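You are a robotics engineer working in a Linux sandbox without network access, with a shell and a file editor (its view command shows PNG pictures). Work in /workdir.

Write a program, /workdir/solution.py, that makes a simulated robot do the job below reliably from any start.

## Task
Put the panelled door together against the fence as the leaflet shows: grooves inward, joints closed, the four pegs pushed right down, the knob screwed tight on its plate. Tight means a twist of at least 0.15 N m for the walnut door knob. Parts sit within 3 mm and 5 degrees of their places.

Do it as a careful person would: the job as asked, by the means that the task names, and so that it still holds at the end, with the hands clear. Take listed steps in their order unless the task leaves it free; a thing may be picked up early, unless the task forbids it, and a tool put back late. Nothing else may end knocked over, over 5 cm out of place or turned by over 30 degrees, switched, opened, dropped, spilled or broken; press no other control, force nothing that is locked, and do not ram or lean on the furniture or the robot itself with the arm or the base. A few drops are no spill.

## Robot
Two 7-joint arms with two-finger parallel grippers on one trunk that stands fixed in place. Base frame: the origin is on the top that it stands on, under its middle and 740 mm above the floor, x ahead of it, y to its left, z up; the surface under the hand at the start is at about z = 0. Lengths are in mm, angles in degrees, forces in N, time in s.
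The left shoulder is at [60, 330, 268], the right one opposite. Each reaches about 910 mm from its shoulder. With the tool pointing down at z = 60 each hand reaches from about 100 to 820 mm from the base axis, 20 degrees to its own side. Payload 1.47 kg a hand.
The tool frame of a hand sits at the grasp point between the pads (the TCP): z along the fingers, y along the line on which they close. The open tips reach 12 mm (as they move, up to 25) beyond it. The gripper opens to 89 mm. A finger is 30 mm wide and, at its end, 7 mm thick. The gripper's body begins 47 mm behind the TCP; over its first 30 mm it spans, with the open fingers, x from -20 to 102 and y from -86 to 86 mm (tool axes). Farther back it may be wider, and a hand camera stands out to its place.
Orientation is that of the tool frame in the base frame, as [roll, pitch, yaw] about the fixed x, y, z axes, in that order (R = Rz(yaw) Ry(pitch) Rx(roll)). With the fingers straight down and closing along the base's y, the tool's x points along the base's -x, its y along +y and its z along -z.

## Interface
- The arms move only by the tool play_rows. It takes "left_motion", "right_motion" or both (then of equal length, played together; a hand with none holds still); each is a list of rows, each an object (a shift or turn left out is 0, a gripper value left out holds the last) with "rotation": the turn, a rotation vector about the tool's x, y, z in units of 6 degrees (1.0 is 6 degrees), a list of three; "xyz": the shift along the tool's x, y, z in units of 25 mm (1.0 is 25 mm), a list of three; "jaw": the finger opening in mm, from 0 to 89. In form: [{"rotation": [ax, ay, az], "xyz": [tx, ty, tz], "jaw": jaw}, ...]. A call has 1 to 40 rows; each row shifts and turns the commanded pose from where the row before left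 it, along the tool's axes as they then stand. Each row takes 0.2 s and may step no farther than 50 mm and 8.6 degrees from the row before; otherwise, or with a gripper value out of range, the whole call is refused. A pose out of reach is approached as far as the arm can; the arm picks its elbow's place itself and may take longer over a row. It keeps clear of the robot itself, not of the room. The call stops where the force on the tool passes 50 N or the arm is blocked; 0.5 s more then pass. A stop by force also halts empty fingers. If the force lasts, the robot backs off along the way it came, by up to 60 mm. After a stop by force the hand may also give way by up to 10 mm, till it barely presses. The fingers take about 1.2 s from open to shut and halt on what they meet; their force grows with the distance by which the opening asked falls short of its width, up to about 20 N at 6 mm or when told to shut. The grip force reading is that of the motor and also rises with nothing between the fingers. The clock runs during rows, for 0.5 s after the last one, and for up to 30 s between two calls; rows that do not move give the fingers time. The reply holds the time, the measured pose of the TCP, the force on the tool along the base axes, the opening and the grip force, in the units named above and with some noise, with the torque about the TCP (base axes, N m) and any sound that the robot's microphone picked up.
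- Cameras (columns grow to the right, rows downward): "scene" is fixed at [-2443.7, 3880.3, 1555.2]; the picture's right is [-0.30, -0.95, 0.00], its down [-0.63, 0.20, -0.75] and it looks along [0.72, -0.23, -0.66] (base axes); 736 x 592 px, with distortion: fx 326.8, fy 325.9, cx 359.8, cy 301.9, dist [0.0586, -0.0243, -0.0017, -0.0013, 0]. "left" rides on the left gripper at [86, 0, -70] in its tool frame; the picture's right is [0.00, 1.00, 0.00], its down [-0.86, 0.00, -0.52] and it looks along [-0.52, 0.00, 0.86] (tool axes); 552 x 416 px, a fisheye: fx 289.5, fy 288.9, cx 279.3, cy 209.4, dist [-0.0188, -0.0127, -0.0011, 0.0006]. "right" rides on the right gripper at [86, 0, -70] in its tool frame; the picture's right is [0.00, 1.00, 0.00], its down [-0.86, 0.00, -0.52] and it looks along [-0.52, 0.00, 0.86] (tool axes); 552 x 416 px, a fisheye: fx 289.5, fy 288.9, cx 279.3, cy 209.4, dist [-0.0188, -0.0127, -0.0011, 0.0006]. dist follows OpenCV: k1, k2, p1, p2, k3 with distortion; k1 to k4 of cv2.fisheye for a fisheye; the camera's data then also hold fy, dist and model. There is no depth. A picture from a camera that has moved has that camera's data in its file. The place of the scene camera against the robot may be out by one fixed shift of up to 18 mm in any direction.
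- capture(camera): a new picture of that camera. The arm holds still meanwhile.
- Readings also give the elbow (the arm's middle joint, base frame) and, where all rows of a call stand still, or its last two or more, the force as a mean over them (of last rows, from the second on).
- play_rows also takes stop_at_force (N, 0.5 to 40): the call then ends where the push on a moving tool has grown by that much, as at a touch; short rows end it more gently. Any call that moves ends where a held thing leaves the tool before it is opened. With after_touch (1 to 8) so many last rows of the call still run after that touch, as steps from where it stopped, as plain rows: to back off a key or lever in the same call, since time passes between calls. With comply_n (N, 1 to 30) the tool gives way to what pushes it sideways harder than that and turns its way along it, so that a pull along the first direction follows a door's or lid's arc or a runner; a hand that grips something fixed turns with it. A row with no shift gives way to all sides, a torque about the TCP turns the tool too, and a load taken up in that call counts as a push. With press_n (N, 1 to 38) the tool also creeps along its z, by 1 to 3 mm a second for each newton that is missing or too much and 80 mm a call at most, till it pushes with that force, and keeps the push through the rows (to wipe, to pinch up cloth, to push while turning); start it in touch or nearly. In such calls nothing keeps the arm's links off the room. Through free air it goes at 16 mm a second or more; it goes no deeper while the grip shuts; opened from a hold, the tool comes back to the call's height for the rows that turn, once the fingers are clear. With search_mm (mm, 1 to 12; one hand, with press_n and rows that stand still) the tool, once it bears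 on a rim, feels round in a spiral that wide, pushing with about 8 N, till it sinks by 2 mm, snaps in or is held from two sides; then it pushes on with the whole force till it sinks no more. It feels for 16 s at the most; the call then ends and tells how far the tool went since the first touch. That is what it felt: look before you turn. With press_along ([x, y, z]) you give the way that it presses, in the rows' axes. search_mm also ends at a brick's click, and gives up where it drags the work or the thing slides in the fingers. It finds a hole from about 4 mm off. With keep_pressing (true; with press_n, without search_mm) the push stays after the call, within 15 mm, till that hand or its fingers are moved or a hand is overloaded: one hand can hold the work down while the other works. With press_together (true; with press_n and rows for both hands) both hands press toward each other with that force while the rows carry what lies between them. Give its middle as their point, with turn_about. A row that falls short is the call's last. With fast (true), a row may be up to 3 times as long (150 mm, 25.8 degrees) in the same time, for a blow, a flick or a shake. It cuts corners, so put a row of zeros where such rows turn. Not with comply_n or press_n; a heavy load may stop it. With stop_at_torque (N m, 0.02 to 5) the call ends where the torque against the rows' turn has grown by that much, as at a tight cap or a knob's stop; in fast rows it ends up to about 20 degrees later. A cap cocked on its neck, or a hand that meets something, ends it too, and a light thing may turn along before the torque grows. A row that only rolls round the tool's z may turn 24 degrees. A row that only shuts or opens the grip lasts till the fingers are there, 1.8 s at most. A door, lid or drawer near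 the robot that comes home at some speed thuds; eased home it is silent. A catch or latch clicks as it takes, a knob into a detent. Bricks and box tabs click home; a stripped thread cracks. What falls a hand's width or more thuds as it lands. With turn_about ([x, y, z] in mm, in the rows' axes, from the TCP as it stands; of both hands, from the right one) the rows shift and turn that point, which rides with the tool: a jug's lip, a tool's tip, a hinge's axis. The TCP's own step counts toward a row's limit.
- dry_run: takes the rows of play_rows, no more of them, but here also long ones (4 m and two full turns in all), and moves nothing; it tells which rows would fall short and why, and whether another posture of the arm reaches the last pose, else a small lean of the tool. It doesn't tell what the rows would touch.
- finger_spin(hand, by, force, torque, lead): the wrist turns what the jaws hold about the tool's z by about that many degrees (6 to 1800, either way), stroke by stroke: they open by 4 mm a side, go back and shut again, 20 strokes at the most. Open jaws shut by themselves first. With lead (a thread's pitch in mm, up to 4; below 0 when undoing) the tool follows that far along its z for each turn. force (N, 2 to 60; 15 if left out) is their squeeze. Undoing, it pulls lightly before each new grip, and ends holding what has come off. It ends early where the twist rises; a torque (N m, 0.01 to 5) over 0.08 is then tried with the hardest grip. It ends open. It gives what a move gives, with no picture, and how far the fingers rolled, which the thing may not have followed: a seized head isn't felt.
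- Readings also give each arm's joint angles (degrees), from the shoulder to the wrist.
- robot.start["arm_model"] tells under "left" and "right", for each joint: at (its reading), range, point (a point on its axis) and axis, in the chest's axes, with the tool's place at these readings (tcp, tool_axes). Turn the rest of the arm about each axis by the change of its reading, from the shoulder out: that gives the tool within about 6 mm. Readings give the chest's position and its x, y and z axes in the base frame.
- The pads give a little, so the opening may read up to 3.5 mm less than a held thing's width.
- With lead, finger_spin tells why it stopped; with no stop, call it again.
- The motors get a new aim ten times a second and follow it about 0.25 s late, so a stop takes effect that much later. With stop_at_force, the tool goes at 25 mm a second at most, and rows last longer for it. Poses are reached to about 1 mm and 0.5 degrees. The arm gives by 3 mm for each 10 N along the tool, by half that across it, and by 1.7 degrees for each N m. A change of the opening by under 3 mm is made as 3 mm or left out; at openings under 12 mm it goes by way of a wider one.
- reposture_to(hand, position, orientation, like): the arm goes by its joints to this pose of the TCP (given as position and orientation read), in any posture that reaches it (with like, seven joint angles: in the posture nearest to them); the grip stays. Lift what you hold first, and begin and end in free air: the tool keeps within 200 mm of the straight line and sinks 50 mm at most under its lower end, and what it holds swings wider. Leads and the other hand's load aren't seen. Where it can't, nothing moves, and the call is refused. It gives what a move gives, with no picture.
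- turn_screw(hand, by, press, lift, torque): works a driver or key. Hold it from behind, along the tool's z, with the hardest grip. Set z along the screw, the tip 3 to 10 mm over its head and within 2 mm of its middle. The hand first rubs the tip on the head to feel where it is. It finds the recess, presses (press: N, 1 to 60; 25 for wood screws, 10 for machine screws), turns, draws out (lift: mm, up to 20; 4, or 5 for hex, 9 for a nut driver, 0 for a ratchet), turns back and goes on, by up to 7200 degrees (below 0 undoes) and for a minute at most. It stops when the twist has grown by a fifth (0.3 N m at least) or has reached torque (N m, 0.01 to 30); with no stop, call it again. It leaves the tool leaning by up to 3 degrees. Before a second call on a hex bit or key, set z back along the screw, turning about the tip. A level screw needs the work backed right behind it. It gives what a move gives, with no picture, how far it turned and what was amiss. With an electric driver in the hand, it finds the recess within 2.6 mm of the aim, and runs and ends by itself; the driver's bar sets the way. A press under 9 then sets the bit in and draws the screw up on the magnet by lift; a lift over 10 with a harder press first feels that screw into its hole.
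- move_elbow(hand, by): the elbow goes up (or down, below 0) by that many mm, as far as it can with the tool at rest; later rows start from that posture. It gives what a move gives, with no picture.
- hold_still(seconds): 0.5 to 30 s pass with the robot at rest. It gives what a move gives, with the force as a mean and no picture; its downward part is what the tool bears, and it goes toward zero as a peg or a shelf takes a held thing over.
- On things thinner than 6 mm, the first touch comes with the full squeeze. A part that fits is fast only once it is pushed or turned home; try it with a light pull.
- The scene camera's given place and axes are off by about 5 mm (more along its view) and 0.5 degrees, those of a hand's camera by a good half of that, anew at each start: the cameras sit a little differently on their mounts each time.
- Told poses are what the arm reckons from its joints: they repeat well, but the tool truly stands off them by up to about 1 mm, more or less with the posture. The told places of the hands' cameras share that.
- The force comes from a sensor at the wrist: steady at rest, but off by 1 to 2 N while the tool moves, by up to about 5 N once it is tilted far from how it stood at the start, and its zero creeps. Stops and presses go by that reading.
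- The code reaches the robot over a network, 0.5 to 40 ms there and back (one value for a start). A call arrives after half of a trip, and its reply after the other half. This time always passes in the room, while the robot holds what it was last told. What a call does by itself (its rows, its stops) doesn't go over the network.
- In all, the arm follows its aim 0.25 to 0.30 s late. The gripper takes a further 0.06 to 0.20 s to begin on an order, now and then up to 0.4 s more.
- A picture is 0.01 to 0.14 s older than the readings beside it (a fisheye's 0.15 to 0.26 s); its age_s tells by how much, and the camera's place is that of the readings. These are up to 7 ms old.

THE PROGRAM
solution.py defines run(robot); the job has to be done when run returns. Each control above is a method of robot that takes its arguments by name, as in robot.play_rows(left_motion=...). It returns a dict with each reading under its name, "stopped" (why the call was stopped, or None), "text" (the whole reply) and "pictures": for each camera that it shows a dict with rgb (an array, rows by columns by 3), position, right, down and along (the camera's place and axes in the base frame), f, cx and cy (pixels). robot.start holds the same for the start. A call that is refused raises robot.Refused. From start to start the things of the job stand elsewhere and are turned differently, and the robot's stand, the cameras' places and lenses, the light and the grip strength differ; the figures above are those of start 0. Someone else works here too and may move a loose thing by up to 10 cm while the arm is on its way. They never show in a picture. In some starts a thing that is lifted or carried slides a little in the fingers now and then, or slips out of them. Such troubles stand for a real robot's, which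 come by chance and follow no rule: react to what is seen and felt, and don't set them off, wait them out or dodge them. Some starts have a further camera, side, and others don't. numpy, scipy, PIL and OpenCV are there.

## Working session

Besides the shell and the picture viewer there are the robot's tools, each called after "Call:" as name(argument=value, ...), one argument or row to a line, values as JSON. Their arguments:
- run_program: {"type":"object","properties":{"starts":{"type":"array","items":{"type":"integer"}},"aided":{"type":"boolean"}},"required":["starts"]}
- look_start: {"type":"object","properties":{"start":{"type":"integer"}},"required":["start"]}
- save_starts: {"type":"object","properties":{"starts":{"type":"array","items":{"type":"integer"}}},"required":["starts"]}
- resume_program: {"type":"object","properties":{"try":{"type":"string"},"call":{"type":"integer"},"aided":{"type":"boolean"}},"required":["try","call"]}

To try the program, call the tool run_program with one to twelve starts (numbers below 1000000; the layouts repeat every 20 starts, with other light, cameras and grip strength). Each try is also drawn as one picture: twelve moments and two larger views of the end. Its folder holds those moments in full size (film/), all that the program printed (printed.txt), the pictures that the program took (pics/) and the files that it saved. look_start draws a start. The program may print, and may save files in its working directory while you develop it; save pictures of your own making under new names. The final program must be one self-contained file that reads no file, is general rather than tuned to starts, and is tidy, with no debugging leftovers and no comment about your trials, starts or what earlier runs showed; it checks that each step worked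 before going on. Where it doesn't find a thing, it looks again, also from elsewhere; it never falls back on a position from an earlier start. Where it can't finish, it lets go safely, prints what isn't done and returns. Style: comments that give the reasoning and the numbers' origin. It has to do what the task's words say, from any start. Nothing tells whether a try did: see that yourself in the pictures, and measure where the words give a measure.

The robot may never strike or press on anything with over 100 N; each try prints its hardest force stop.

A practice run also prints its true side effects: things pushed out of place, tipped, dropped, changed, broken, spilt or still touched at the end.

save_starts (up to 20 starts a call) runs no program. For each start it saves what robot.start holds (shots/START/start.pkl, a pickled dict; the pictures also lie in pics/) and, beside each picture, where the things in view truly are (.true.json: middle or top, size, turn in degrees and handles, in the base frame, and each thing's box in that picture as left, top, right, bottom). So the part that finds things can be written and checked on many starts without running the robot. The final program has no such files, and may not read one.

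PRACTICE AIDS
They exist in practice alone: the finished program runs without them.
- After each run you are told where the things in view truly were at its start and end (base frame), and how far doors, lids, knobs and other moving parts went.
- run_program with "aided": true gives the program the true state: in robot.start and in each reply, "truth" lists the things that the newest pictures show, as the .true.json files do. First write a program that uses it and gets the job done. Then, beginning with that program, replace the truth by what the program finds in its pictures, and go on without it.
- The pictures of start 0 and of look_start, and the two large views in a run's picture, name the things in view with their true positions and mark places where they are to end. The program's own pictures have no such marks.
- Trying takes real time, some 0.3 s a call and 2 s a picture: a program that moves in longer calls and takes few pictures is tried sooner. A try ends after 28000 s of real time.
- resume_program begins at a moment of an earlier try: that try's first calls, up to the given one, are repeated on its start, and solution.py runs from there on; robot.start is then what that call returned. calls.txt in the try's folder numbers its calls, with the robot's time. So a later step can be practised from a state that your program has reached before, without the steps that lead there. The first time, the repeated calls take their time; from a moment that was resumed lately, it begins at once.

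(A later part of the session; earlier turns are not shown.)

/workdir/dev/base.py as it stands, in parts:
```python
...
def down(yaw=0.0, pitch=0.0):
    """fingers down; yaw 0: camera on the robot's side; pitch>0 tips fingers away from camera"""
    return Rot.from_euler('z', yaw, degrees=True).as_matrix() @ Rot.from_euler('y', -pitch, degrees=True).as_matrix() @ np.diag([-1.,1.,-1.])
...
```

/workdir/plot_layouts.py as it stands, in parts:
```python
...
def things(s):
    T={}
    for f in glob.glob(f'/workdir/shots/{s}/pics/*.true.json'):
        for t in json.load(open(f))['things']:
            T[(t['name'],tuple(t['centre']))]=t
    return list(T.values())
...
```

```bash
cd /workdir; cut -c1-250 runs/004_start0/printed.txt | sed 's/ T \[[^]]*\]//; s/open 88.8 grip ...//' | head -60; python3 - <<'E'
import pickle,sys,numpy as np,cv2
P=pickle.load(open('/workdir/runs/004_start0/pics.pkl','rb'))
print(len(P))
def f(p):
    im=p['rgb'][::-1,::-1].astype(float); im=np.clip(255*(im/220)**0.75,0,255).astype(np.uint8)
    im=cv2.resize(im,None,fx=1.2,fy=1.2,interpolation=cv2.INTER_CUBIC); cv2.putText(im,p['tag'],(5,490),0,0.8,(255,255,0),2); return im
ims=[f(p) for p in P]
while len(ims)%3: ims.append(ims[0]*0)
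cv2.imwrite('/workdir/v/a.png',np.vstack([np.hstack(ims[i*3:i*3+3]) for i in range(4)])[...,::-1])
cv2.imwrite('/workdir/v/b.png',np.vstack([np.hstack(ims[i*3:i*3+3]) for i in range(4,7)])[...,::-1])
E
```

```text
go right [ 330. -110.  260.] err [-0.7 -0.4 -0.4] rot [-0.  -0.1 -0. ] F [-0.1, -0.4, 0.2]  J [20.8, -26.1, 15.8, 135.7, 7.3, 69.6, -147.5] t 1.5 stop None
go right [ 329.3 -110.4  259.6] err [0.7 0.2 0. ] rot [0.  0.1 0. ] F [0.1, -0.3, 0.0]  J [20.7, -25.9, 15.8, 135.6, 7.3, 69.6, -147.5] t 2.3 stop None
go right [ 355.9 -462.9  110. ] err [-0.5 -0.4  0.2] rot [ 0.1 -0.  -0.2] F [0.1, 0.0, 0.1]  J [5.6, -27.5, -35.3, 163.5, -26.5, 32.1, -168.1] t 4.8 stop None
go right [ 355.9 -462.9   82. ] err [-0.3  0.4 -0. ] rot [-0.1  0.   0.3] F [0.1, 0.3, 0.1]  J [6.9, -20.9, -37.8, 165.1, -26.8, 24.1, -168.5] t 5.8 stop None
go right [ 355.6 -462.5  110. ] err [ 0.3 -0.3  0.2] rot [-0.1 -0.2  0. ] F [0.2, -0.1, -0.3]  J [5.8, -27.6, -35.5, 163.6, -27.0, 31.9, -168.0] t 6.5 stop None
go right [ 336.1 -472.9  110. ] err [ 0.5  0.1 -0.1] rot [ 0.2  0.5 -0.3] F [0.2, -0.3, 0.0]  J [-11.6, -20.0, -10.9, 158.2, -20.4, 43.2, -78.5] t 9.5 stop None
go right [ 336.1 -472.9   82. ] err [-0.   0.5  0.1] rot [-0.2 -0.3  0.3] F [0.3, -0.2, 0.0]  J [-12.3, -15.7, -11.3, 160.5, -22.7, 35.7, -76.8] t 10.2 stop None
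go right [ 336.1 -472.4  110. ] err [-0.3 -0.3  0.1] rot [-0.1 -0.2  0. ] F [0.4, 0.2, 0.1]  J [-11.6, -21.0, -11.2, 159.2, -21.1, 42.2, -78.6] t 11.0 stop None
go right [ 393.1 -474.9  110. ] err [-60.9   1.8  -1.7] rot [-34.9 -17.9 -86.2] F [0.3, -0.2, 0.2]  J [35.6, -36.9, -58.4, 156.3, -50.8, 58.2, -56.4] t 13.6 stop stopped in row 2 (right hand): the arm was block
go right [ 393.1 -474.9   59.8] err [-57.3   1.5  42.3] rot [-31.9 -16.  -78.2] F [0.3, 0.0, -0.1]  J [36.3, -33.7, -60.6, 155.0, -47.0, 55.6, -68.3] t 15.4 stop stopped in row 3 (right hand): the arm was blocke
go right [ 335.8 -473.4  110. ] err [-0.6  0.2  0.1] rot [ 0.1 -0.1  0. ] F [0.2, -0.3, -0.2]  J [35.3, -35.2, -58.9, 154.7, -46.5, 57.4, -68.5] t 16.2 stop None
go right [ 494.9 -382.9  110. ] err [ 1.  -1.3  0.3] rot [-0.1  0.4 -0.2] F [0.3, -0.5, 0.0]  J [100.3, -12.4, -103.3, 134.9, -32.2, 43.5, -87.6] t 17.8 stop None
go right [ 494.9 -382.9   82. ] err [-0.8  1.3 -0.9] rot [ 0.1 -0.2  0.2] F [0.4, 0.2, 0.2]  J [107.7, -17.1, -111.5, 136.2, -40.6, 40.5, -81.3] t 18.9 stop None
go right [ 494.1 -381.6  110. ] err [ 0.2 -0.9  0.1] rot [-0.2 -0.1 -0.1] F [0.2, -0.4, -0.2]  J [98.8, -11.1, -102.0, 135.9, -31.0, 42.0, -88.4] t 19.6 stop None
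go right [ 504.9 -363.1  110. ] err [-3.3 -5.1 -1. ] rot [ -0.2   0.2 -22.3] F [0.5, -0.3, 0.1]  J [86.4, -26.6, -91.8, 138.7, -44.9, 38.6, -148.3] t 23.0 stop stopped in row 11 (right hand): the arm was blocked
go right [ 504.9 -363.1   82. ] err [-3.2 -5.6 14.9] rot [ -0.7   0.5 -14.1] F [0.4, 0.0, -0.1]  J [89.7, -26.4, -96.2, 138.8, -44.3, 36.5, -157.5] t 24.9 stop stopped in row 3 (right hand): the arm was blocked (
go right [ 501.7 -368.7  110. ] err [-0.7  0.   0. ] rot [ 0.  -0.1  0.1] F [0.1, 0.0, -0.2]  J [85.8, -26.5, -91.6, 138.6, -43.0, 38.5, -158.4] t 25.6 stop None
go right [ 490.9 -370.8  110. ] err [ 8.3  1.8 -1.3] rot [ -5.7   2.8 -97.8] F [0.1, 0.0, 0.0]  J [85.3, -26.3, -91.7, 138.9, -41.1, 37.8, -166.4] t 27.4 stop stopped in row 3 (right hand): the arm was blocked (fo
go right [ 490.9 -370.8   99.1] err [5.8 2.1 8.1] rot [ -6.    2.5 -93.5] F [0.0, -0.2, -0.2]  J [84.9, -26.2, -91.6, 139.3, -40.2, 37.5, -171.6] t 29.1 stop stopped in row 3 (right hand): the arm was blocked (fo
go right [ 496.7 -368.7  110. ] err [-0.1 -0.3  0.7] rot [-0.1 -0.  -0. ] F [0.2, 0.1, 0.3]  J [83.9, -27.7, -90.4, 139.0, -41.8, 38.9, -170.4] t 29.9 stop None
go right [ 544.8 -368.   110. ] err [-39.6  -2.    0.8] rot [  2.7 -28.5  11.7] F [0.1, 0.1, 0.2]  J [93.2, -29.9, -96.3, 132.4, -40.7, 47.8, -167.9] t 30.8 stop stopped in row 3 (right hand): the arm was blocke
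go right [ 544.8 -368.    59.8] err [-37.4  -2.4  49. ] rot [  2.8 -27.9  11.4] F [0.1, 0.2, 0.2]  J [95.7, -27.2, -99.0, 131.8, -37.0, 46.8, -170.3] t 32.4 stop stopped in row 2 (right hand): the arm was blocke
go right [ 507.4 -370.4  110. ] err [-0.3 -0.2 -0.3] rot [-0.1 -0.1 -0. ] F [0.2, 0.3, -0.2]  J [95.0, -28.6, -98.1, 131.6, -38.5, 47.7, -169.2] t 33.2 stop None
go right [ 396.1 -360.   110. ] err [13.5  3.2 -1.2] rot [-0.7  1.1  2.3] F [0.1, -0.1, 0.2]  J [54.0, -32.5, -63.2, 155.8, -46.3, 40.1, -153.4] t 35.3 stop stopped in row 3 (right hand): the arm was blocked (for
go right [ 396.1 -360.    76.6] err [-0.  -0.6  0. ] rot [ 0.1  0.2 -0.1] F [0.1, -0.2, 0.1]  J [53.4, -27.8, -68.0, 160.0, -50.3, 30.6, -150.4] t 36.1 stop None
go right [ 396.1 -360.6  110. ] err [-0.1  0.6  0.5] rot [ 0.1 -0.1  0. ] F [0.2, -0.3, -0.2]  J [48.9, -35.8, -60.2, 158.8, -48.0, 40.5, -151.2] t 36.8 stop None
go right [ 426. -360.  110.] err [-0.   0.1 -0.7] rot [-0.1 -0.1 -0.2] F [-0.1, -0.1, 0.2]  J [101.4, -26.3, -101.0, 127.8, -26.0, 70.8, -162.1] t 38.2 stop None
go right [ 426.  -360.    47.3] err [-0.3 -0.2  0.3] rot [-0.   0.1  0.3] F [0.1, -0.2, 0.2]  J [110.8, -33.8, -112.4, 129.3, -34.7, 64.5, -157.2] t 39.3 stop None
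go right [ 425.7 -360.2  110. ] err [0.  0.6 0.1] rot [-0.1 -0.2  0.1] F [0.1, 0.0, 0.1]  J [100.7, -27.6, -99.9, 127.7, -27.3, 71.5, -161.5] t 40.2 stop None
go right [ 309.1 -202.   110. ] err [ 53.9 -72.7   0.5] rot [-0.5 13.9  0.1] F [0.3, 0.1, 0.3]  J [68.7, -32.9, -59.7, 153.4, -34.6, 54.4, -142.7] t 42.4 stop stopped in row 5 (right hand): the arm was blocked; 
go right [ 309.1 -202.    76.6] err [-0.   0.2 -0.1] rot [-0.1 -0.   0.1] F [0.3, 0.2, 0.1]  J [63.0, -32.2, -43.0, 170.3, -48.9, 34.5, -116.0] t 43.5 stop None
go right [ 309.1 -201.8  110. ] err [-0.4  0.  -3.4] rot [ 0.1 -0.5  0.1] F [0.4, -0.1, 0.1]  J [59.5, -39.4, -36.1, 169.7, -42.4, 42.1, -120.1] t 45.4 stop stopped in row 1 (right hand): the arm was blocked (fo
go right [ 339. -202.  110.] err [ 0.4 -0.1  0.7] rot [-0.1  0.  -0.1] F [0.3, 0.2, -0.1]  J [85.9, -13.6, -65.3, 142.6, -5.2, 62.0, -153.4] t 46.7 stop None
go right [ 339.  -202.    47.3] err [-0.3  0.2 -0.6] rot [-0.1  0.   0. ] F [0.2, 0.0, -0.4]  J [88.1, 9.5, -66.9, 144.8, 19.6, 52.4, -174.8] t 47.8 stop None
go right [ 330. -300.  260.] err [  5.4  42.8 -93. ] rot [0.3 7.9 0.7] F [0.2, 0.4, 0.1]  J [61.5, -37.2, -44.9, 150.1, -23.6, 67.7, -145.1] t 50.7 stop stopped in row 5 (right hand): the arm was blocked (forea
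go left [454.9 368.5 257.6] err [0. 0. 0.] rot [0. 0. 0.] F [-0.1, 0.0, 0.0]  J [-60.5, -23.6, 48.0, 126.9, 18.4, 70.3, 158.6] t 51.5 stop None
go left [573.2 477.6 110. ] err [ 0.5 -0.7 -0.2] rot [-0.1  0.1  0.2] F [-0.4, 0.3, -0.4]  J [-120.8, -72.5, 90.1, 117.4, 75.5, 67.1, 175.7] t 53.5 stop None
go left [573.2 477.6  99.1] err [-0.9  0.7  0.6] rot [-0.1 -0.1 -0.3] F [-0.4, 0.2, -0.1]  J [-120.9, -72.8, 91.3, 118.2, 76.8, 65.9, 174.5] t 54.2 stop None
go left [572.3 478.3 110. ] err [ 0.5 -0.4 -0.4] rot [0. 0. 0.] F [-0.4, 0.3, -0.3]  J [-120.8, -72.1, 90.2, 117.8, 75.7, 66.7, 174.8] t 55.0 stop None
go left [582.4 474.4 110. ] err [-0.2  0.2 -0.3] rot [0.1 0.1 0.1] F [0.7, 0.2, -0.3]  J [-134.0, -55.8, 98.0, 112.9, 75.5, 73.3, 79.0] t 57.9 stop None
go left [582.4 474.4  83.1] err [ 0.3 -0.3  0.3] rot [0.1 0.1 0.1] F [0.8, 0.2, -0.4]  J [-135.3, -57.4, 101.1, 113.4, 78.2, 71.3, 77.5] t 58.7 stop None
go left [582.7 474.1 110. ] err [ 0.3 -0.2  0.3] rot [ 0.1 -0.1  0. ] F [0.9, 0.1, -0.3]  J [-134.0, -55.6, 98.1, 112.9, 75.3, 73.0, 79.1] t 59.4 stop None
go left [567.6 485.6 110. ] err [ 7.1 -5.9  0. ] rot [  0.1   0.  -88.1] F [-0.4, 0.4, -0.3]  J [-122.8, -90.6, 80.8, 116.5, 87.7, 83.4, 175.4] t 62.6 stop None
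go left [567.6 485.6  83.1] err [ 7.1 -5.9 27. ] rot [  0.   -0.1 -88.2] F [-0.5, 0.4, -0.1]  J [-122.9, -90.5, 80.8, 116.5, 87.6, 83.4, 175.2] t 63.3 stop None
go left [574.7 479.7 110.1] err [-0.1  0.1  0. ] rot [0. 0. 0.] F [-0.5, 0.3, -0.3]  J [-122.9, -90.5, 80.8, 116.5, 87.6, 83.4, 175.2] t 64.1 stop None
go left [629.8 480.  110. ] err [-34.1  -1.9  -0.6] rot [  6.6 -12.6  19.1] F [-0.2, -0.2, 0.0]  J [-144.6, -81.1, 85.4, 84.9, 71.8, 102.9, 148.3] t 66.9 stop stopped in row 8 (left hand): the arm was blocked (h
go left [629.8 480.   59.8] err [-30.5  -2.1  44.6] rot [  5.6 -10.7  16.5] F [-0.3, -0.2, 0.1]  J [-146.7, -81.1, 86.6, 81.3, 70.9, 104.1, 147.0] t 67.8 stop stopped in row 2 (left hand): the arm was blocked 
go left [599.3 477.9 110. ] err [-2.2 -1.1 -4.6] rot [-0.2  0.4  0.1] F [-0.3, -0.1, 0.2]  J [-146.8, -80.9, 86.6, 81.2, 70.5, 104.6, 147.0] t 68.5 stop None
go left [445.7 415.  110. ] err [1.7 1.1 2.2] rot [ 0.4 -0.9 -0.2] F [0.2, 0.0, -0.2]  J [-102.4, -83.5, 76.5, 143.9, 85.1, 88.1, 112.4] t 70.1 stop None
go left [445.7 415.   93. ] err [ 0.4  0.3 -0.1] rot [ 0.1  0.6 -0.1] F [0.0, 0.2, -0.3]  J [-102.8, -83.4, 79.7, 143.7, 86.5, 87.0, 112.5] t 70.8 stop None
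go left [446.1 415.3 110. ] err [-0.3 -0.4  0.7] rot [-0.  -0.1  0. ] F [0.3, 0.0, -0.2]  J [-102.9, -83.4, 76.6, 143.1, 84.0, 88.9, 112.8] t 71.6 stop None
go left [484.8 415.  110. ] err [0.6 0.1 0.2] rot [-0.3  0.1  0.1] F [-0.6, -0.3, 0.0]  J [-127.8, -79.5, 85.5, 102.9, 58.7, 107.5, 125.3] t 73.2 stop None
go left [484.8 415.   70.8] err [-0.2  0.4 -0.8] rot [-0.2  0.  -0. ] F [-1.0, 0.5, -0.1]  J [-127.3, -81.9, 89.3, 104.8, 62.0, 103.9, 125.7] t 73.9 stop None
go left [484.6 415.4 110. ] err [-0.2 -0.2  0.4] rot [ 0.2 -0.3 -0.2] F [-0.5, -0.4, 0.1]  J [-127.2, -79.9, 85.0, 103.6, 58.9, 107.2, 124.8] t 74.7 stop None
go left [348.5 279.1 110. ] err [48.1 47.9  0.5] rot [ -9.6  11.6 -27. ] F [-0.5, 0.0, 0.2]  J [-96.5, -115.8, 66.5, 141.0, 81.7, 122.4, 175.4] t 76.8 stop None
go left [348.5 279.1  99.1] err [47.3 48.2 11.5] rot [ -9.9  11.8 -27. ] F [-0.5, -0.1, 0.0]  J [-96.6, -115.6, 66.6, 141.1, 81.5, 122.5, 175.1] t 77.6 stop None
go left [395.8 327.3 110.6] err [0.1 0.  0. ] rot [0. 0. 0.] F [-0.5, 0.0, 0.1]  J [-96.6, -115.6, 66.6, 141.1, 81.5, 122.5, 175.1] t 78.3 stop None
go left [349.5 284.9 110. ] err [ 0.2 -0.  -0.3] rot [ 0.1 -0.1  0.2] F [0.6, -0.1, -0.1]  J [-80.7, -76.9, 69.9, 153.0, 72.7, 100.6, 25.2] t 82.9 stop None
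go left [349.5 284.9  99.1] err [-0.8 -0.1  0.5] rot [ 0.1 -0.   0.3] F [0.6, -0.2, 0.0]  J [-80.6, -76.8, 71.8, 153.7, 74.3, 99.5, 25.0] t 83.6 stop None
go left [348.7 284.8 110. ] err [0.5 0.  0.2] rot [ 0.1 -0.1  0.1] F [0.7, -0.2, -0.2]  J [-80.4, -76.5, 69.8, 153.1, 72.4, 100.1, 25.5] t 84.4 stop None
21
```

View /workdir/v/a.png

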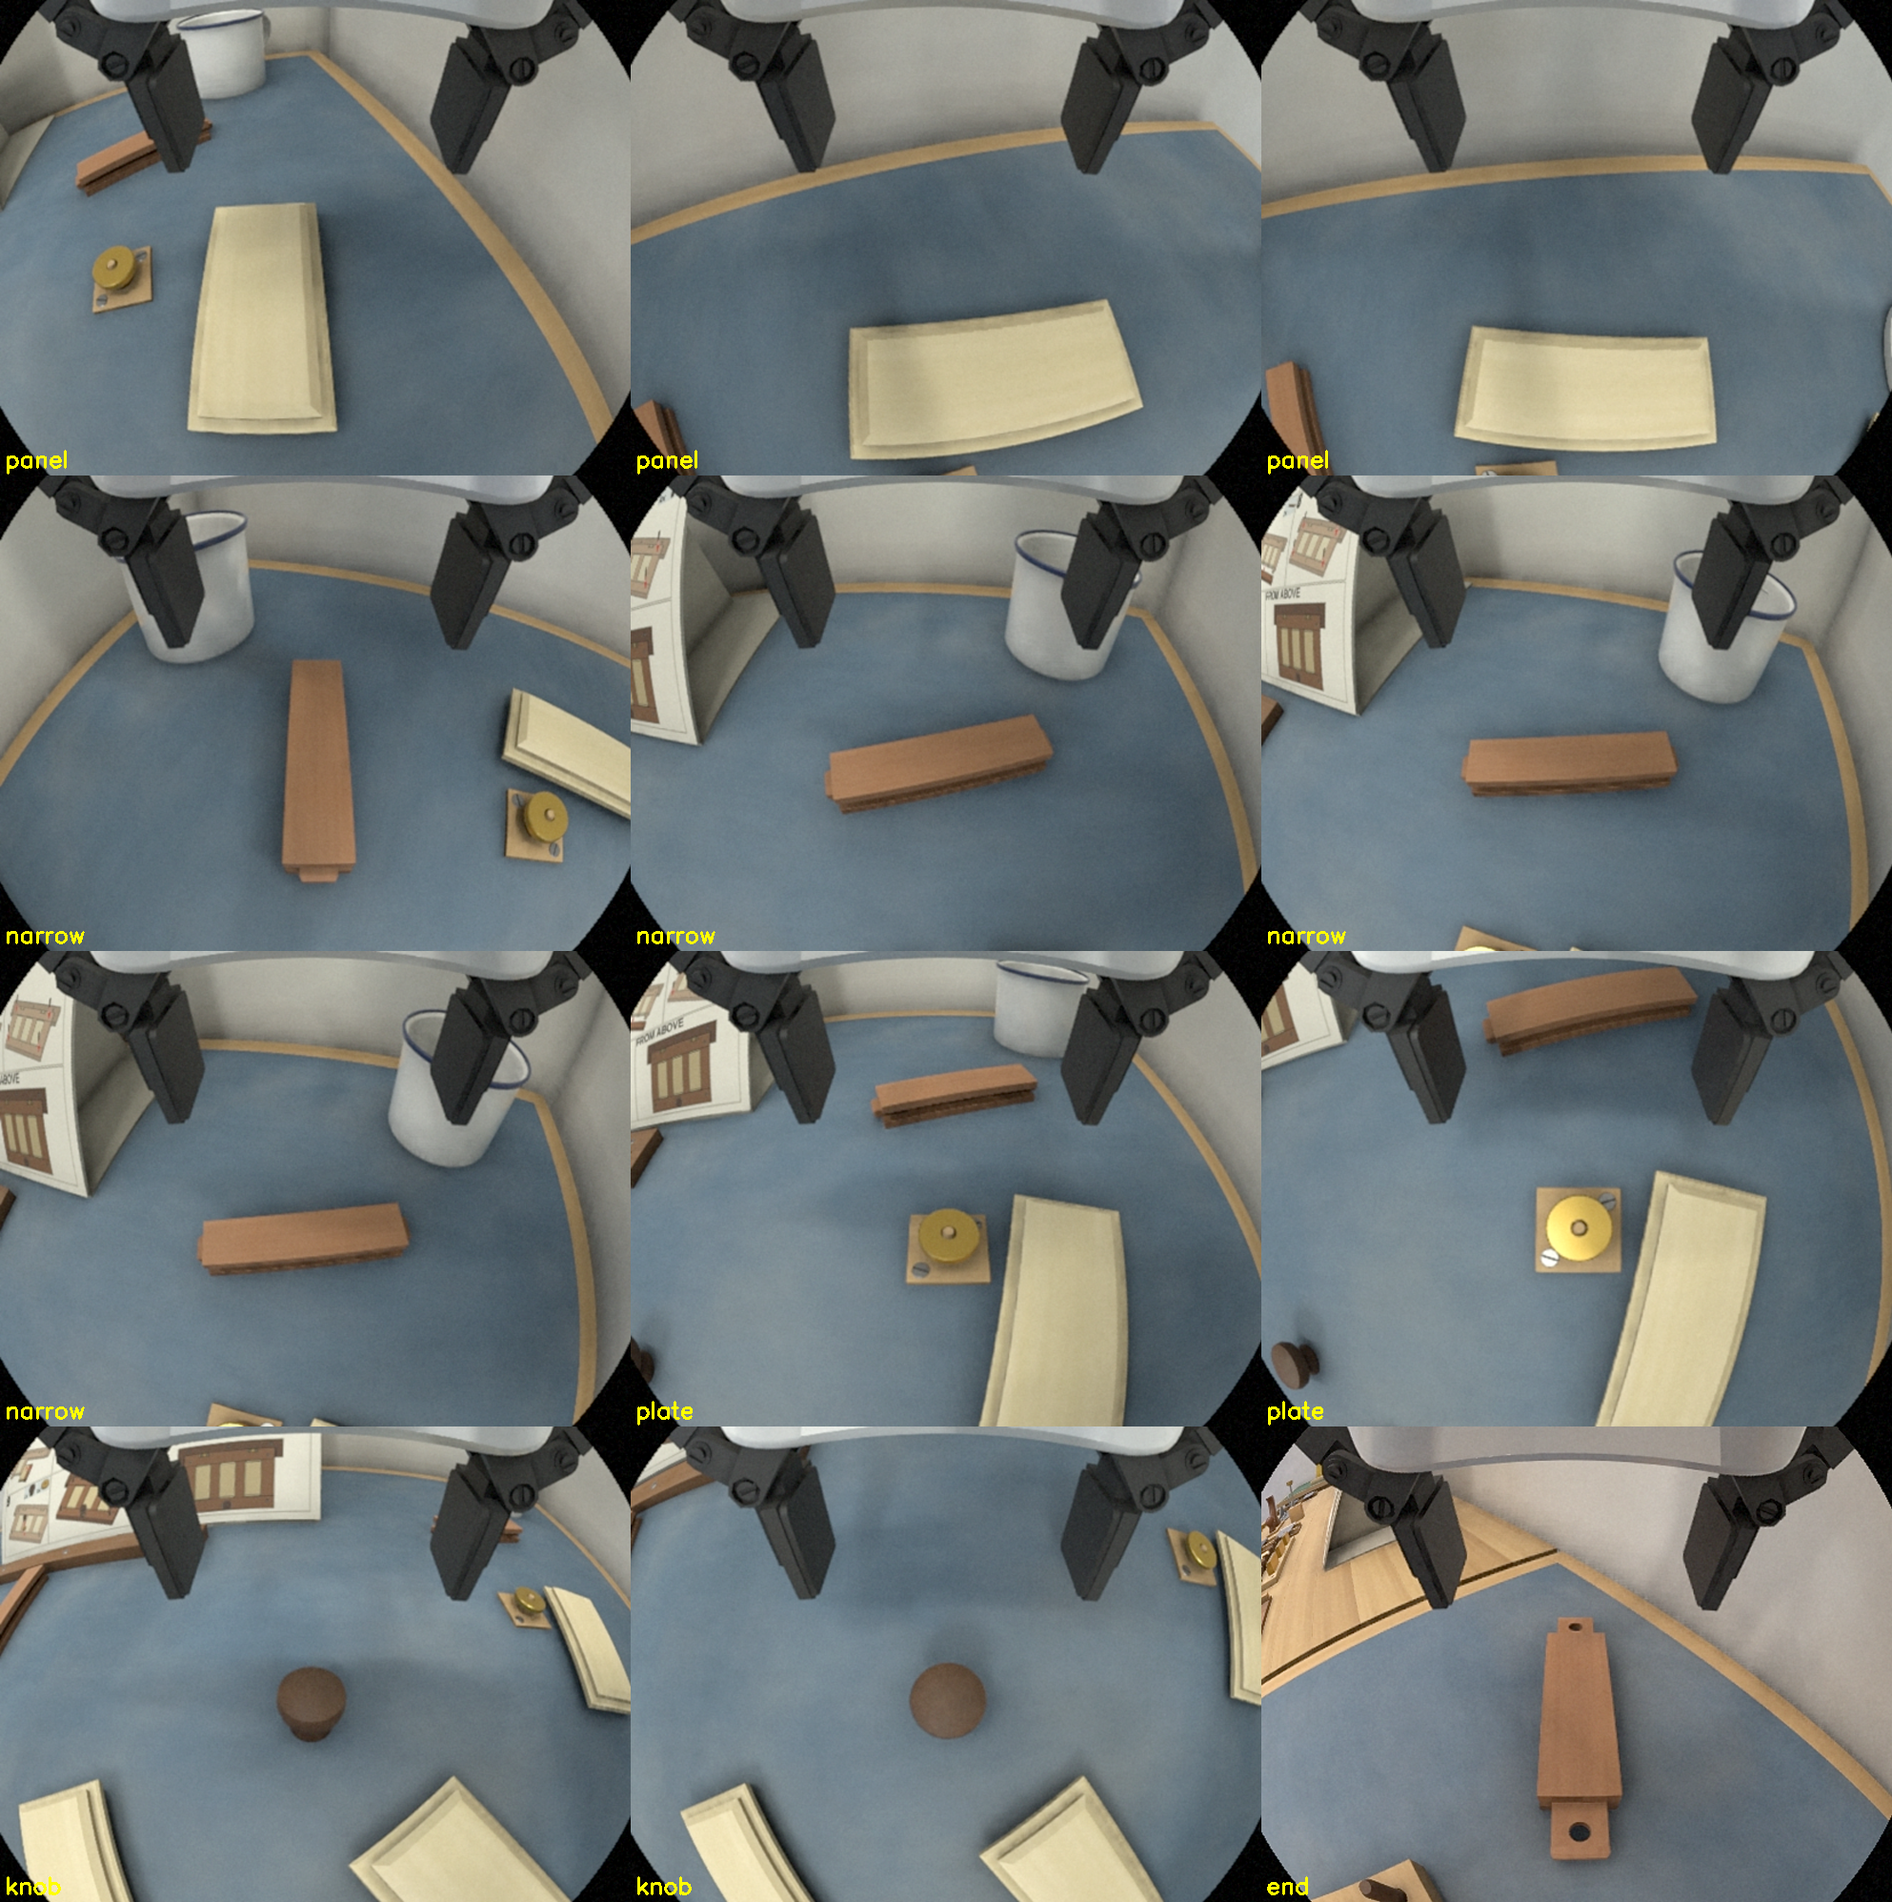

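View /workdir/v/b.png

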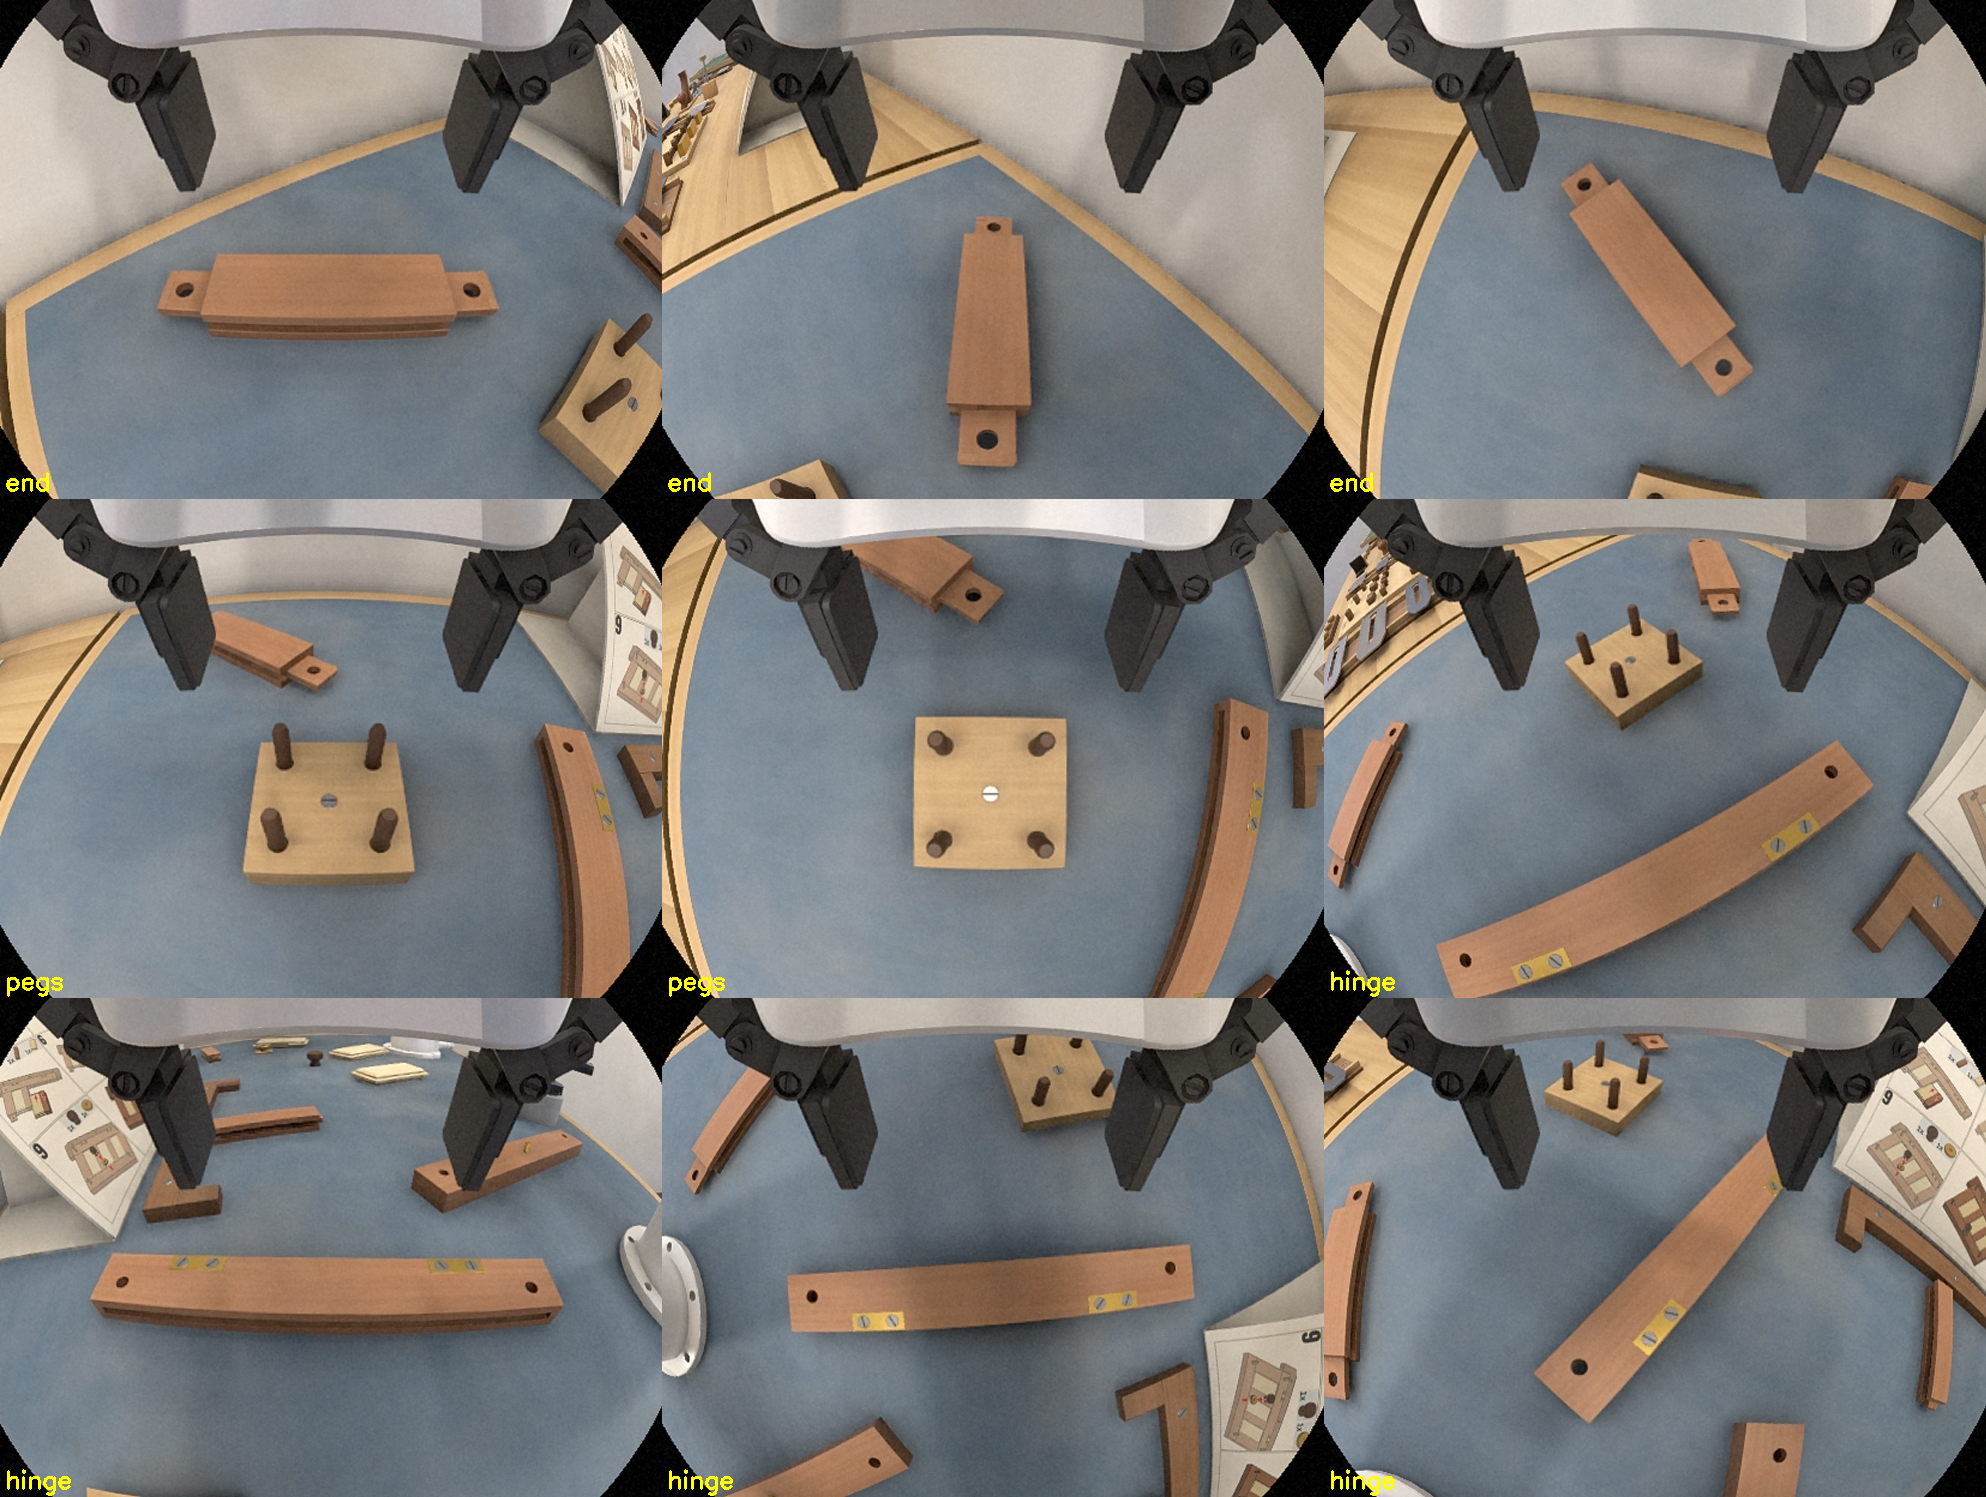

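```bash
cd /workdir; grep -o 'stop stopped.*' runs/004_start0/printed.txt | sed 's/row [0-9]*/row N/' | sort | uniq -c; python3 - <<'E'
import pickle,numpy as np
for s in range(20):
    d=pickle.load(open(f'/workdir/shots/{s}/start.pkl','rb'))
    p=d['pictures']['right']; q=d['pictures']['left']
    print(s,d['left_position'],d['left_joint angles'],d['right_position'],d['right_joint angles'],p['f'],p['cx'],p['cy'],q['f'],p['rgb'].shape)
E
```

```text
      2 stop stopped in row N (left hand): the arm was blocked (hand on something outside); the commanded pose is now the measured one
     10 stop stopped in row N (right hand): the arm was blocked (forearm on something outside); the commanded pose is now the measured one
      2 stop stopped in row N (right hand): the arm was blocked; the commanded pose is now the measured one
0 [454.8, 368.4, 257.9] [-60.6, -23.7, 48.0, 126.9, 18.4, 70.4, 158.5] [489.1, -107.8, 256.6] [14.9, 1.6, 12.7, 110.4, -0.4, 68.1, -152.3] 289.5 279.3 209.4 289.5 (416, 552, 3)
1 [431.4, 167.4, 250.0] [38.9, -13.5, -14.1, 127.0, -3.5, 66.0, -153.4] [369.2, -130.7, 318.1] [62.9, -24.2, -24.4, 123.4, -9.9, 79.0, -137.7] 289.5 279.3 209.4 289.5 (416, 552, 3)
2 [357.3, 159.8, 326.3] [61.6, -29.7, -24.4, 125.7, -11.9, 82.0, -138.2] [434.4, -159.3, 241.9] [83.5, -20.2, -53.1, 126.4, -17.6, 67.2, -140.9] 289.5 279.3 209.4 289.5 (416, 552, 3)
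3 [359.2, 155.9, 331.1] [61.6, -28.9, -24.1, 124.5, -11.5, 82.4, -138.2] [394.8, -241.6, 305.4] [75.3, -40.5, -44.2, 127.4, -27.1, 84.7, -138.4] 289.5 279.3 209.4 289.5 (416, 552, 3)
4 [384.5, 73.7, 304.7] [39.8, -12.7, -1.4, 117.7, -0.3, 75.0, -141.4] [379.3, -265.2, 345.8] [73.6, -44.5, -40.2, 123.4, -27.2, 93.1, -139.1] 289.5 279.3 209.4 289.5 (416, 552, 3)
5 [374.4, 111.7, 298.3] [59.5, -20.1, -21.1, 124.0, -7.3, 75.0, -138.6] [385.6, -255.7, 316.7] [73.4, -43.3, -42.3, 127.4, -27.5, 87.7, -138.9] 289.5 279.3 209.4 289.5 (416, 552, 3)
6 [466.7, 170.7, 275.3] [75.9, -12.7, -50.1, 117.4, -10.2, 71.0, -150.2] [394.3, -242.5, 314.7] [75.1, -40.4, -43.4, 126.1, -26.6, 86.0, -138.8] 289.5 279.3 209.4 289.5 (416, 552, 3)
7 [357.0, 159.9, 316.7] [61.6, -30.0, -24.6, 127.5, -12.2, 80.4, -138.1] [374.4, -116.1, 311.8] [49.4, -19.8, -12.8, 122.5, -4.4, 76.9, -141.6] 289.5 279.3 209.4 289.5 (416, 552, 3)
8 [438.7, 147.4, 297.3] [40.2, -11.7, -13.1, 117.6, -2.8, 73.8, -151.9] [419.5, -195.0, 289.3] [80.5, -30.4, -48.6, 124.3, -22.8, 77.9, -138.8] 289.5 279.3 209.4 289.5 (416, 552, 3)
9 [458.9, 60.4, 217.1] [27.2, 2.9, 7.0, 115.4, -0.4, 61.7, -145.6] [388.6, -249.8, 347.5] [75.4, -41.4, -41.4, 121.5, -26.0, 91.7, -139.0] 289.5 279.3 209.4 289.5 (416, 552, 3)
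10 [436.6, 155.4, 297.9] [39.9, -12.8, -13.5, 118.6, -3.2, 73.8, -152.3] [414.5, -205.0, 275.6] [79.6, -32.6, -48.9, 127.5, -24.6, 76.6, -138.4] 289.5 279.3 209.4 289.5 (416, 552, 3)
11 [455.9, 236.4, 324.3] [67.9, -21.6, -45.4, 115.4, -15.5, 80.4, -152.9] [421.7, -190.8, 276.3] [81.0, -29.2, -49.7, 125.7, -22.7, 75.4, -138.8] 289.5 279.3 209.4 289.5 (416, 552, 3)
12 [463.2, 8.2, 342.5] [27.9, 7.7, 11.8, 89.0, -1.6, 83.4, -140.3] [246.9, -684.0, 310.9] [-61.9, -15.2, -0.2, 119.0, 0.0, 76.3, 117.9] 289.5 279.3 209.4 289.5 (416, 552, 3)
13 [381.7, 86.5, 344.2] [47.7, -14.8, -9.1, 113.0, -2.3, 81.6, -140.8] [359.9, -154.7, 332.9] [59.9, -28.3, -22.8, 124.1, -10.6, 82.4, -139.0] 289.5 279.3 209.4 289.5 (416, 552, 3)
14 [439.0, 147.1, 277.5] [40.0, -11.2, -13.1, 120.4, -2.7, 70.5, -151.9] [452.1, -264.0, 240.1] [76.3, -29.4, -57.8, 128.5, -26.1, 70.2, -148.5] 289.5 279.3 209.4 289.5 (416, 552, 3)
15 [538.6, 351.1, 244.8] [-100.5, -22.5, 88.4, 111.9, 24.0, 70.3, 159.2] [382.8, -84.4, 307.1] [44.9, -14.4, -6.7, 118.9, -1.8, 75.4, -141.1] 289.5 279.3 209.4 289.5 (416, 552, 3)
16 [461.6, 35.2, 217.1] [16.8, 6.4, 20.4, 111.6, -2.7, 62.5, -141.7] [390.7, -248.7, 276.1] [73.9, -42.4, -45.5, 132.8, -29.2, 81.0, -138.1] 289.5 279.3 209.4 289.5 (416, 552, 3)
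17 [448.3, 115.3, 284.5] [41.0, -6.8, -11.4, 115.0, -1.5, 71.7, -149.9] [368.4, -281.1, 310.2] [71.1, -49.6, -41.1, 131.2, -30.2, 90.3, -138.4] 289.5 279.3 209.4 289.5 (416, 552, 3)
18 [373.2, 117.9, 326.6] [60.9, -21.4, -22.1, 120.2, -8.0, 79.8, -138.4] [427.5, -177.0, 240.1] [82.5, -24.8, -52.9, 128.8, -21.2, 68.2, -139.5] 289.5 279.3 209.4 289.5 (416, 552, 3)
19 [350.5, 174.7, 334.1] [61.8, -32.9, -24.8, 126.3, -13.2, 84.3, -138.0] [363.5, -145.0, 310.5] [62.3, -27.0, -24.8, 126.4, -11.2, 78.6, -137.8] 289.5 279.3 209.4 289.5 (416, 552, 3)
```

```bash
cd /workdir; cat > dev/kin.py <<'E'
class Kin:
    def __init__(s,start,h):
        m=start['arm_model'][h]; c=np.array(start['chest position']); A=np.array(start['chest axes']).T
        s.at=np.array(m['at']); s.rng=np.array(m['range'])
        s.pt=np.array(m['point'])@A.T+c; s.ax=np.array(m['axis'])@A.T; s.ax/=np.linalg.norm(s.ax,axis=1)[:,None]
        s.tcp=A@np.array(m['tcp'])+c; s.R=A@np.array(m['tool_axes']).T
    def fk(s,q):
        R=np.eye(3); t=np.zeros(3); P=[];A=[]
        for i in range(7):
            P.append(R@s.pt[i]+t); A.append(R@s.ax[i])
            Q=Rot.from_rotvec(s.ax[i]*np.radians(q[i]-s.at[i])).as_matrix()
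            t=t+R@(s.pt[i]-Q@s.pt[i]); R=R@Q
        return R@s.tcp+t,R@s.R,np.array(P),np.array(A)
    def ik(s,p,R,q0,fix=2):
        q=np.array(q0,float); free=[i for i in range(7) if i!=fix]
        for it in range(100):
            t,Q,P,A=s.fk(q)
            e=np.r_[(p-t)/300,Rot.from_matrix(R@Q.T).as_rotvec()]
            if np.abs(e).max()<1e-4: break
            J=np.vstack([np.cross(A,t-P).T/300,A.T])[:,free]
            d=J.T@np.linalg.solve(J@J.T+1e-3*np.eye(6),e)
            q[free]+=np.degrees(d*min(1,0.3/np.abs(d).max()))
        q=(q+180)%360-180
        return q,np.abs(e).max()<2e-3
    def planar(s,p,R):
        az=np.degrees(np.arctan2(p[1]-s.pt[0][1],p[0]-s.pt[0][0]))*np.sign(s.ax[0][2])
        q=np.array([az,0,0,110,0,70,0.]); Q=s.fk(q)[1]
        q[6]=np.degrees(Rot.from_matrix(R@Q.T).as_rotvec()@s.fk(q)[3][6])
        return s.ik(np.array(p,float),R,q)
E
cat > /tmp/t.py <<'E'
exec(open('/workdir/dev/base.py').read()); exec(open('/workdir/dev/kin.py').read())
d=pickle.load(open('/workdir/shots/0/start.pkl','rb'))
np.set_printoptions(precision=1,suppress=True,linewidth=150)
for h in ('left','right'):
    k=Kin(d,h); t,R,P,A=k.fk(np.zeros(7)); print(h,t,R,P,A,sep='\n')
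k=Kin(d,'right')
for z in (15,150,300):
  for r in (120,150,180,220,260,300,400,600,680,700,715,725):
    q,ok=k.planar([60+r,-330,z],down(180)); print(z,r,q,ok,k.fk(q)[2][3])
import sys; sys.path.insert(0,'/workdir')
from plot_layouts import things
for s in range(20):
    out=[]
    for t in things(s):
        c=np.array(t['centre'][:2]); rl=np.linalg.norm(c-[60,330]); rr=np.linalg.norm(c-[60,-330])
        if 'leaf' in t['name']: continue
        if not(230<rl<690 or 230<rr<690) or min(rl,rr)<230: out.append(f"{t['name']} {c} L{rl:.0f} R{rr:.0f}")
    print(s,[t['centre'] for t in things(s) if 'plate' in t['name']],out)
E
python3 /tmp/t.py
```

```text
left
[ -40.9  329.9 1150.5]
[[-1. -0. -0.]
 [ 0. -1. -0.]
 [-0. -0.  1.]]
[[  60.1  330.   268. ]
 [  60.1  330.   268. ]
 [  60.1  330.   561. ]
 [ 112.6  330.   561.1]
 [  35.   330.   903.7]
 [  35.   330.   903.7]
 [ -40.9  329.9 1000.7]]
[[ 0.  0. -1.]
 [-0.  1.  0.]
 [ 0.  0. -1.]
 [-0.  1.  0.]
 [-0.  0. -1.]
 [-0.  1.  0.]
 [ 0.  0. -1.]]
right
[ -40.8 -330.  1150.4]
[[-1. -0.  0.]
 [ 0. -1.  0.]
 [ 0.  0.  1.]]
[[  60.1 -330.   268. ]
 [  60.1 -330.   268. ]
 [  60.1 -330.   561. ]
 [ 112.6 -330.   561.1]
 [  35.1 -330.   903.6]
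 [  35.1 -330.   903.6]
 [ -40.8 -330.  1000.6]]
[[ 0.  0.  1.]
 [ 0.  1.  0.]
 [-0. -0.  1.]
 [ 0.  1.  0.]
 [ 0.  0.  1.]
 [ 0.  1. -0.]
 [ 0.  0.  1.]]
15 120 [   0.   -94.     0.  -157.1   -0.    72.     0. ] False [-235.9 -330.1  299.9]
15 150 [   0.   -46.6    0.  -166.2   -0.    32.9    0. ] True [-117.  -330.   507.3]
15 180 [   0.   -29.3    0.  -173.    -0.    22.3    0. ] True [ -37.7 -330.   549.2]
15 220 [  0. -17.   0. 179.  -0.  18.   0.] True [  24.5 -330.   563.6]
15 260 [  0.   -8.6   0.  171.3  -0.   17.4   0. ] True [  68.  -330.   565.6]
15 300 [  0.   -1.9   0.  163.6  -0.   18.3   0. ] True [ 102.9 -330.   562.6]
15 400 [  0.   12.3   0.  143.7  -0.   24.    0. ] True [ 173.9 -330.   543.1]
15 600 [ 0.  40.8  0.  95.5 -0.  43.8  0. ] True [ 291.2 -330.   455.6]
15 680 [ 0.  57.1  0.  65.9  0.  57.   0. ] True [ 334.6 -330.   383.3]
15 700 [ 0.  63.1  0.  54.9  0.  62.1  0. ] True [ 345.2 -330.   353.9]
15 715 [ 0.  69.5  0.  43.   0.  67.5  0. ] True [ 353.  -330.   321.5]
15 725 [ 0.  80.4  0.  22.9  0.  76.7  0. ] True [ 357.8 -330.   265.1]
150 120 [   0.   -92.8    0.  -179.4   -0.    92.2    0. ] True [-235.2 -330.1  306. ]
150 150 [  0.  -78.5   0.  178.1  -0.   80.3   0. ] True [-216.6 -330.1  377.9]
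150 180 [  0.  -65.5   0.  174.9  -0.   70.6   0. ] True [-184.8 -330.   437.4]
150 220 [  0.  -50.7   0.  169.5  -0.   61.1   0. ] True [-133.3 -330.   494.4]
150 260 [  0.  -38.4   0.  163.5  -0.   54.9   0. ] True [ -80.7 -330.   530.3]
150 300 [  0.  -28.    0.  156.9  -0.   51.1   0. ] True [ -31.3 -330.   551.4]
150 400 [  0.   -7.1   0.  138.5  -0.   48.6   0. ] True [  76.  -330.   565.3]
150 600 [ 0.  29.   0.  90.6 -0.  60.4  0. ] True [ 248.1 -330.   498.9]
150 680 [ 0.  48.3  0.  58.8  0.  72.9  0. ] True [ 313.9 -330.   423.6]
150 700 [ 0.  56.3  0.  44.9  0.  78.8  0. ] True [ 333.  -330.   387.1]
150 715 [ 0.  68.3  0.  23.2  0.  88.2  0. ] False [ 351.8 -330.   327.6]
150 725 [ 0.  75.1  0.  11.   0.  93.3  0. ] False [ 356.8 -330.   292.8]
300 120 [  0.  -75.7   0.  152.2  -0.  103.5   0. ] True [-210.9 -330.1  391.4]
300 150 [  0.  -68.9   0.  150.9  -0.   98.    0. ] True [-194.4 -330.1  422.5]
300 180 [  0.  -62.    0.  149.1  -0.   92.9   0. ] True [-174.1 -330.1  451.9]
300 220 [  0.  -52.9   0.  145.8  -0.   87.1   0. ] True [-141.9 -330.   486.7]
300 260 [  0.  -44.    0.  141.6  -0.   82.4   0. ] True [-105.7 -330.   515.3]
300 300 [  0.  -35.4   0.  136.6  -0.   78.8   0. ] True [ -67.  -330.   537.2]
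300 400 [  0.  -15.3   0.  120.9  -0.   74.4   0. ] True [  33.3 -330.   564.5]
300 600 [ 0.  25.8  0.  70.8  0.  83.4  0. ] True [ 234.9 -330.   509. ]
300 680 [  0.   61.4   0.   11.1   0.  106.8   0. ] False [ 342.5 -330.   362.2]
300 700 [  0.   64.3   0.    6.9   0.  106.1   0. ] False [ 347.  -330.   347.6]
300 715 [  0.   64.8   0.    6.9   0.  104.9   0. ] False [ 347.6 -330.   345.2]
300 725 [  0.   65.1   0.    6.9   0.  104.    0. ] False [ 348.1 -330.   343.6]
0 [[375.0, -360.0, 12.0]] ['knob stile [137. 156.] L190 R492', 'end rail [183. 472.] L188 R811', 'maple panel [ 192. -272.] L616 R144']
1 [[425.0, -510.0, 12.0]] ['end rail [175. 242.] L145 R583', 'maple panel [ 118. -185.] L518 R156', 'maple panel [ 206. -345.] L691 R147']
2 [[425.0, -510.0, 12.0]] ['maple panel [ 195. -253.] L598 R155']
3 [[425.0, -610.0, 12.0]] ['hinge stile [273. 269.] L222 R636']
4 [[425.0, -610.0, 12.0]] ['maple panel [ 262. -340.] L700 R202', 'maple panel [ 208. -493.] L836 R220']
5 [[425.0, -560.0, 12.0]] ['maple panel [ 252. -243.] L604 R211']
6 [[425.0, -560.0, 12.0]] ['maple panel [ 187. -293.] L636 R132', 'walnut door knob [ 265. -361.] L721 R207']
7 [[425.0, -560.0, 12.0]] ['end rail [256. 222.] L224 R586']
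8 [[425.0, -510.0, 12.0]] ['maple panel [ 158. -176.] L515 R183', 'maple panel [ 223. -401.] L749 R178']
9 [[375.0, -560.0, 12.0]] ['knob stile [155. 237.] L133 R575', 'end rail [265. 339.] L205 R700', 'maple panel [ 248. -347.] L703 R189', 'maple panel [ 193. -458.] L799 R185']
10 [[425.0, -510.0, 12.0]] ['end rail [180. 217.] L165 R560']
11 [[425.0, -510.0, 12.0]] ['end rail [253. 395.] L204 R750', 'maple panel [ 222. -246.] L598 R182', 'maple panel [ 239. -408.] L759 R195']
12 [[425.0, -610.0, 12.0]] ['maple panel [ 182. -361.] L702 R126']
13 [[425.0, -510.0, 12.0]] ['maple panel [ 192. -362.] L704 R136', 'maple panel [ 197. -512.] L853 R228']
14 [[425.0, -610.0, 12.0]] ['maple panel [ 223. -280.] L631 R170', 'maple panel [ 174. -442.] L780 R160']
15 [[375.0, -460.0, 12.0]] ['maple panel [ 158. -155.] L495 R201', 'maple panel [ 200. -312.] L657 R141', 'maple panel [ 249. -424.] L777 R211']
16 [[425.0, -610.0, 12.0]] ['knob stile [256. 255.] L210 R617', 'maple panel [ 202. -303.] L649 R145']
17 [[325.0, -610.0, 12.0]] ['end rail [ 257. -214.] L579 R229', 'end rail [268. 268.] L217 R633', 'maple panel [ 253. -333.] L691 R193', 'maple panel [ 212. -476.] L820 R211']
18 [[375.0, -460.0, 12.0]] ['hinge stile [ 137. -161.] L497 R186', 'end rail [227. 299.] L170 R651', 'maple panel [ 246. -292.] L649 R190', 'maple panel [ 255. -370.] L727 R199']
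19 [[425.0, -510.0, 12.0]] ['maple panel [ 202. -248.] L595 R164']
```

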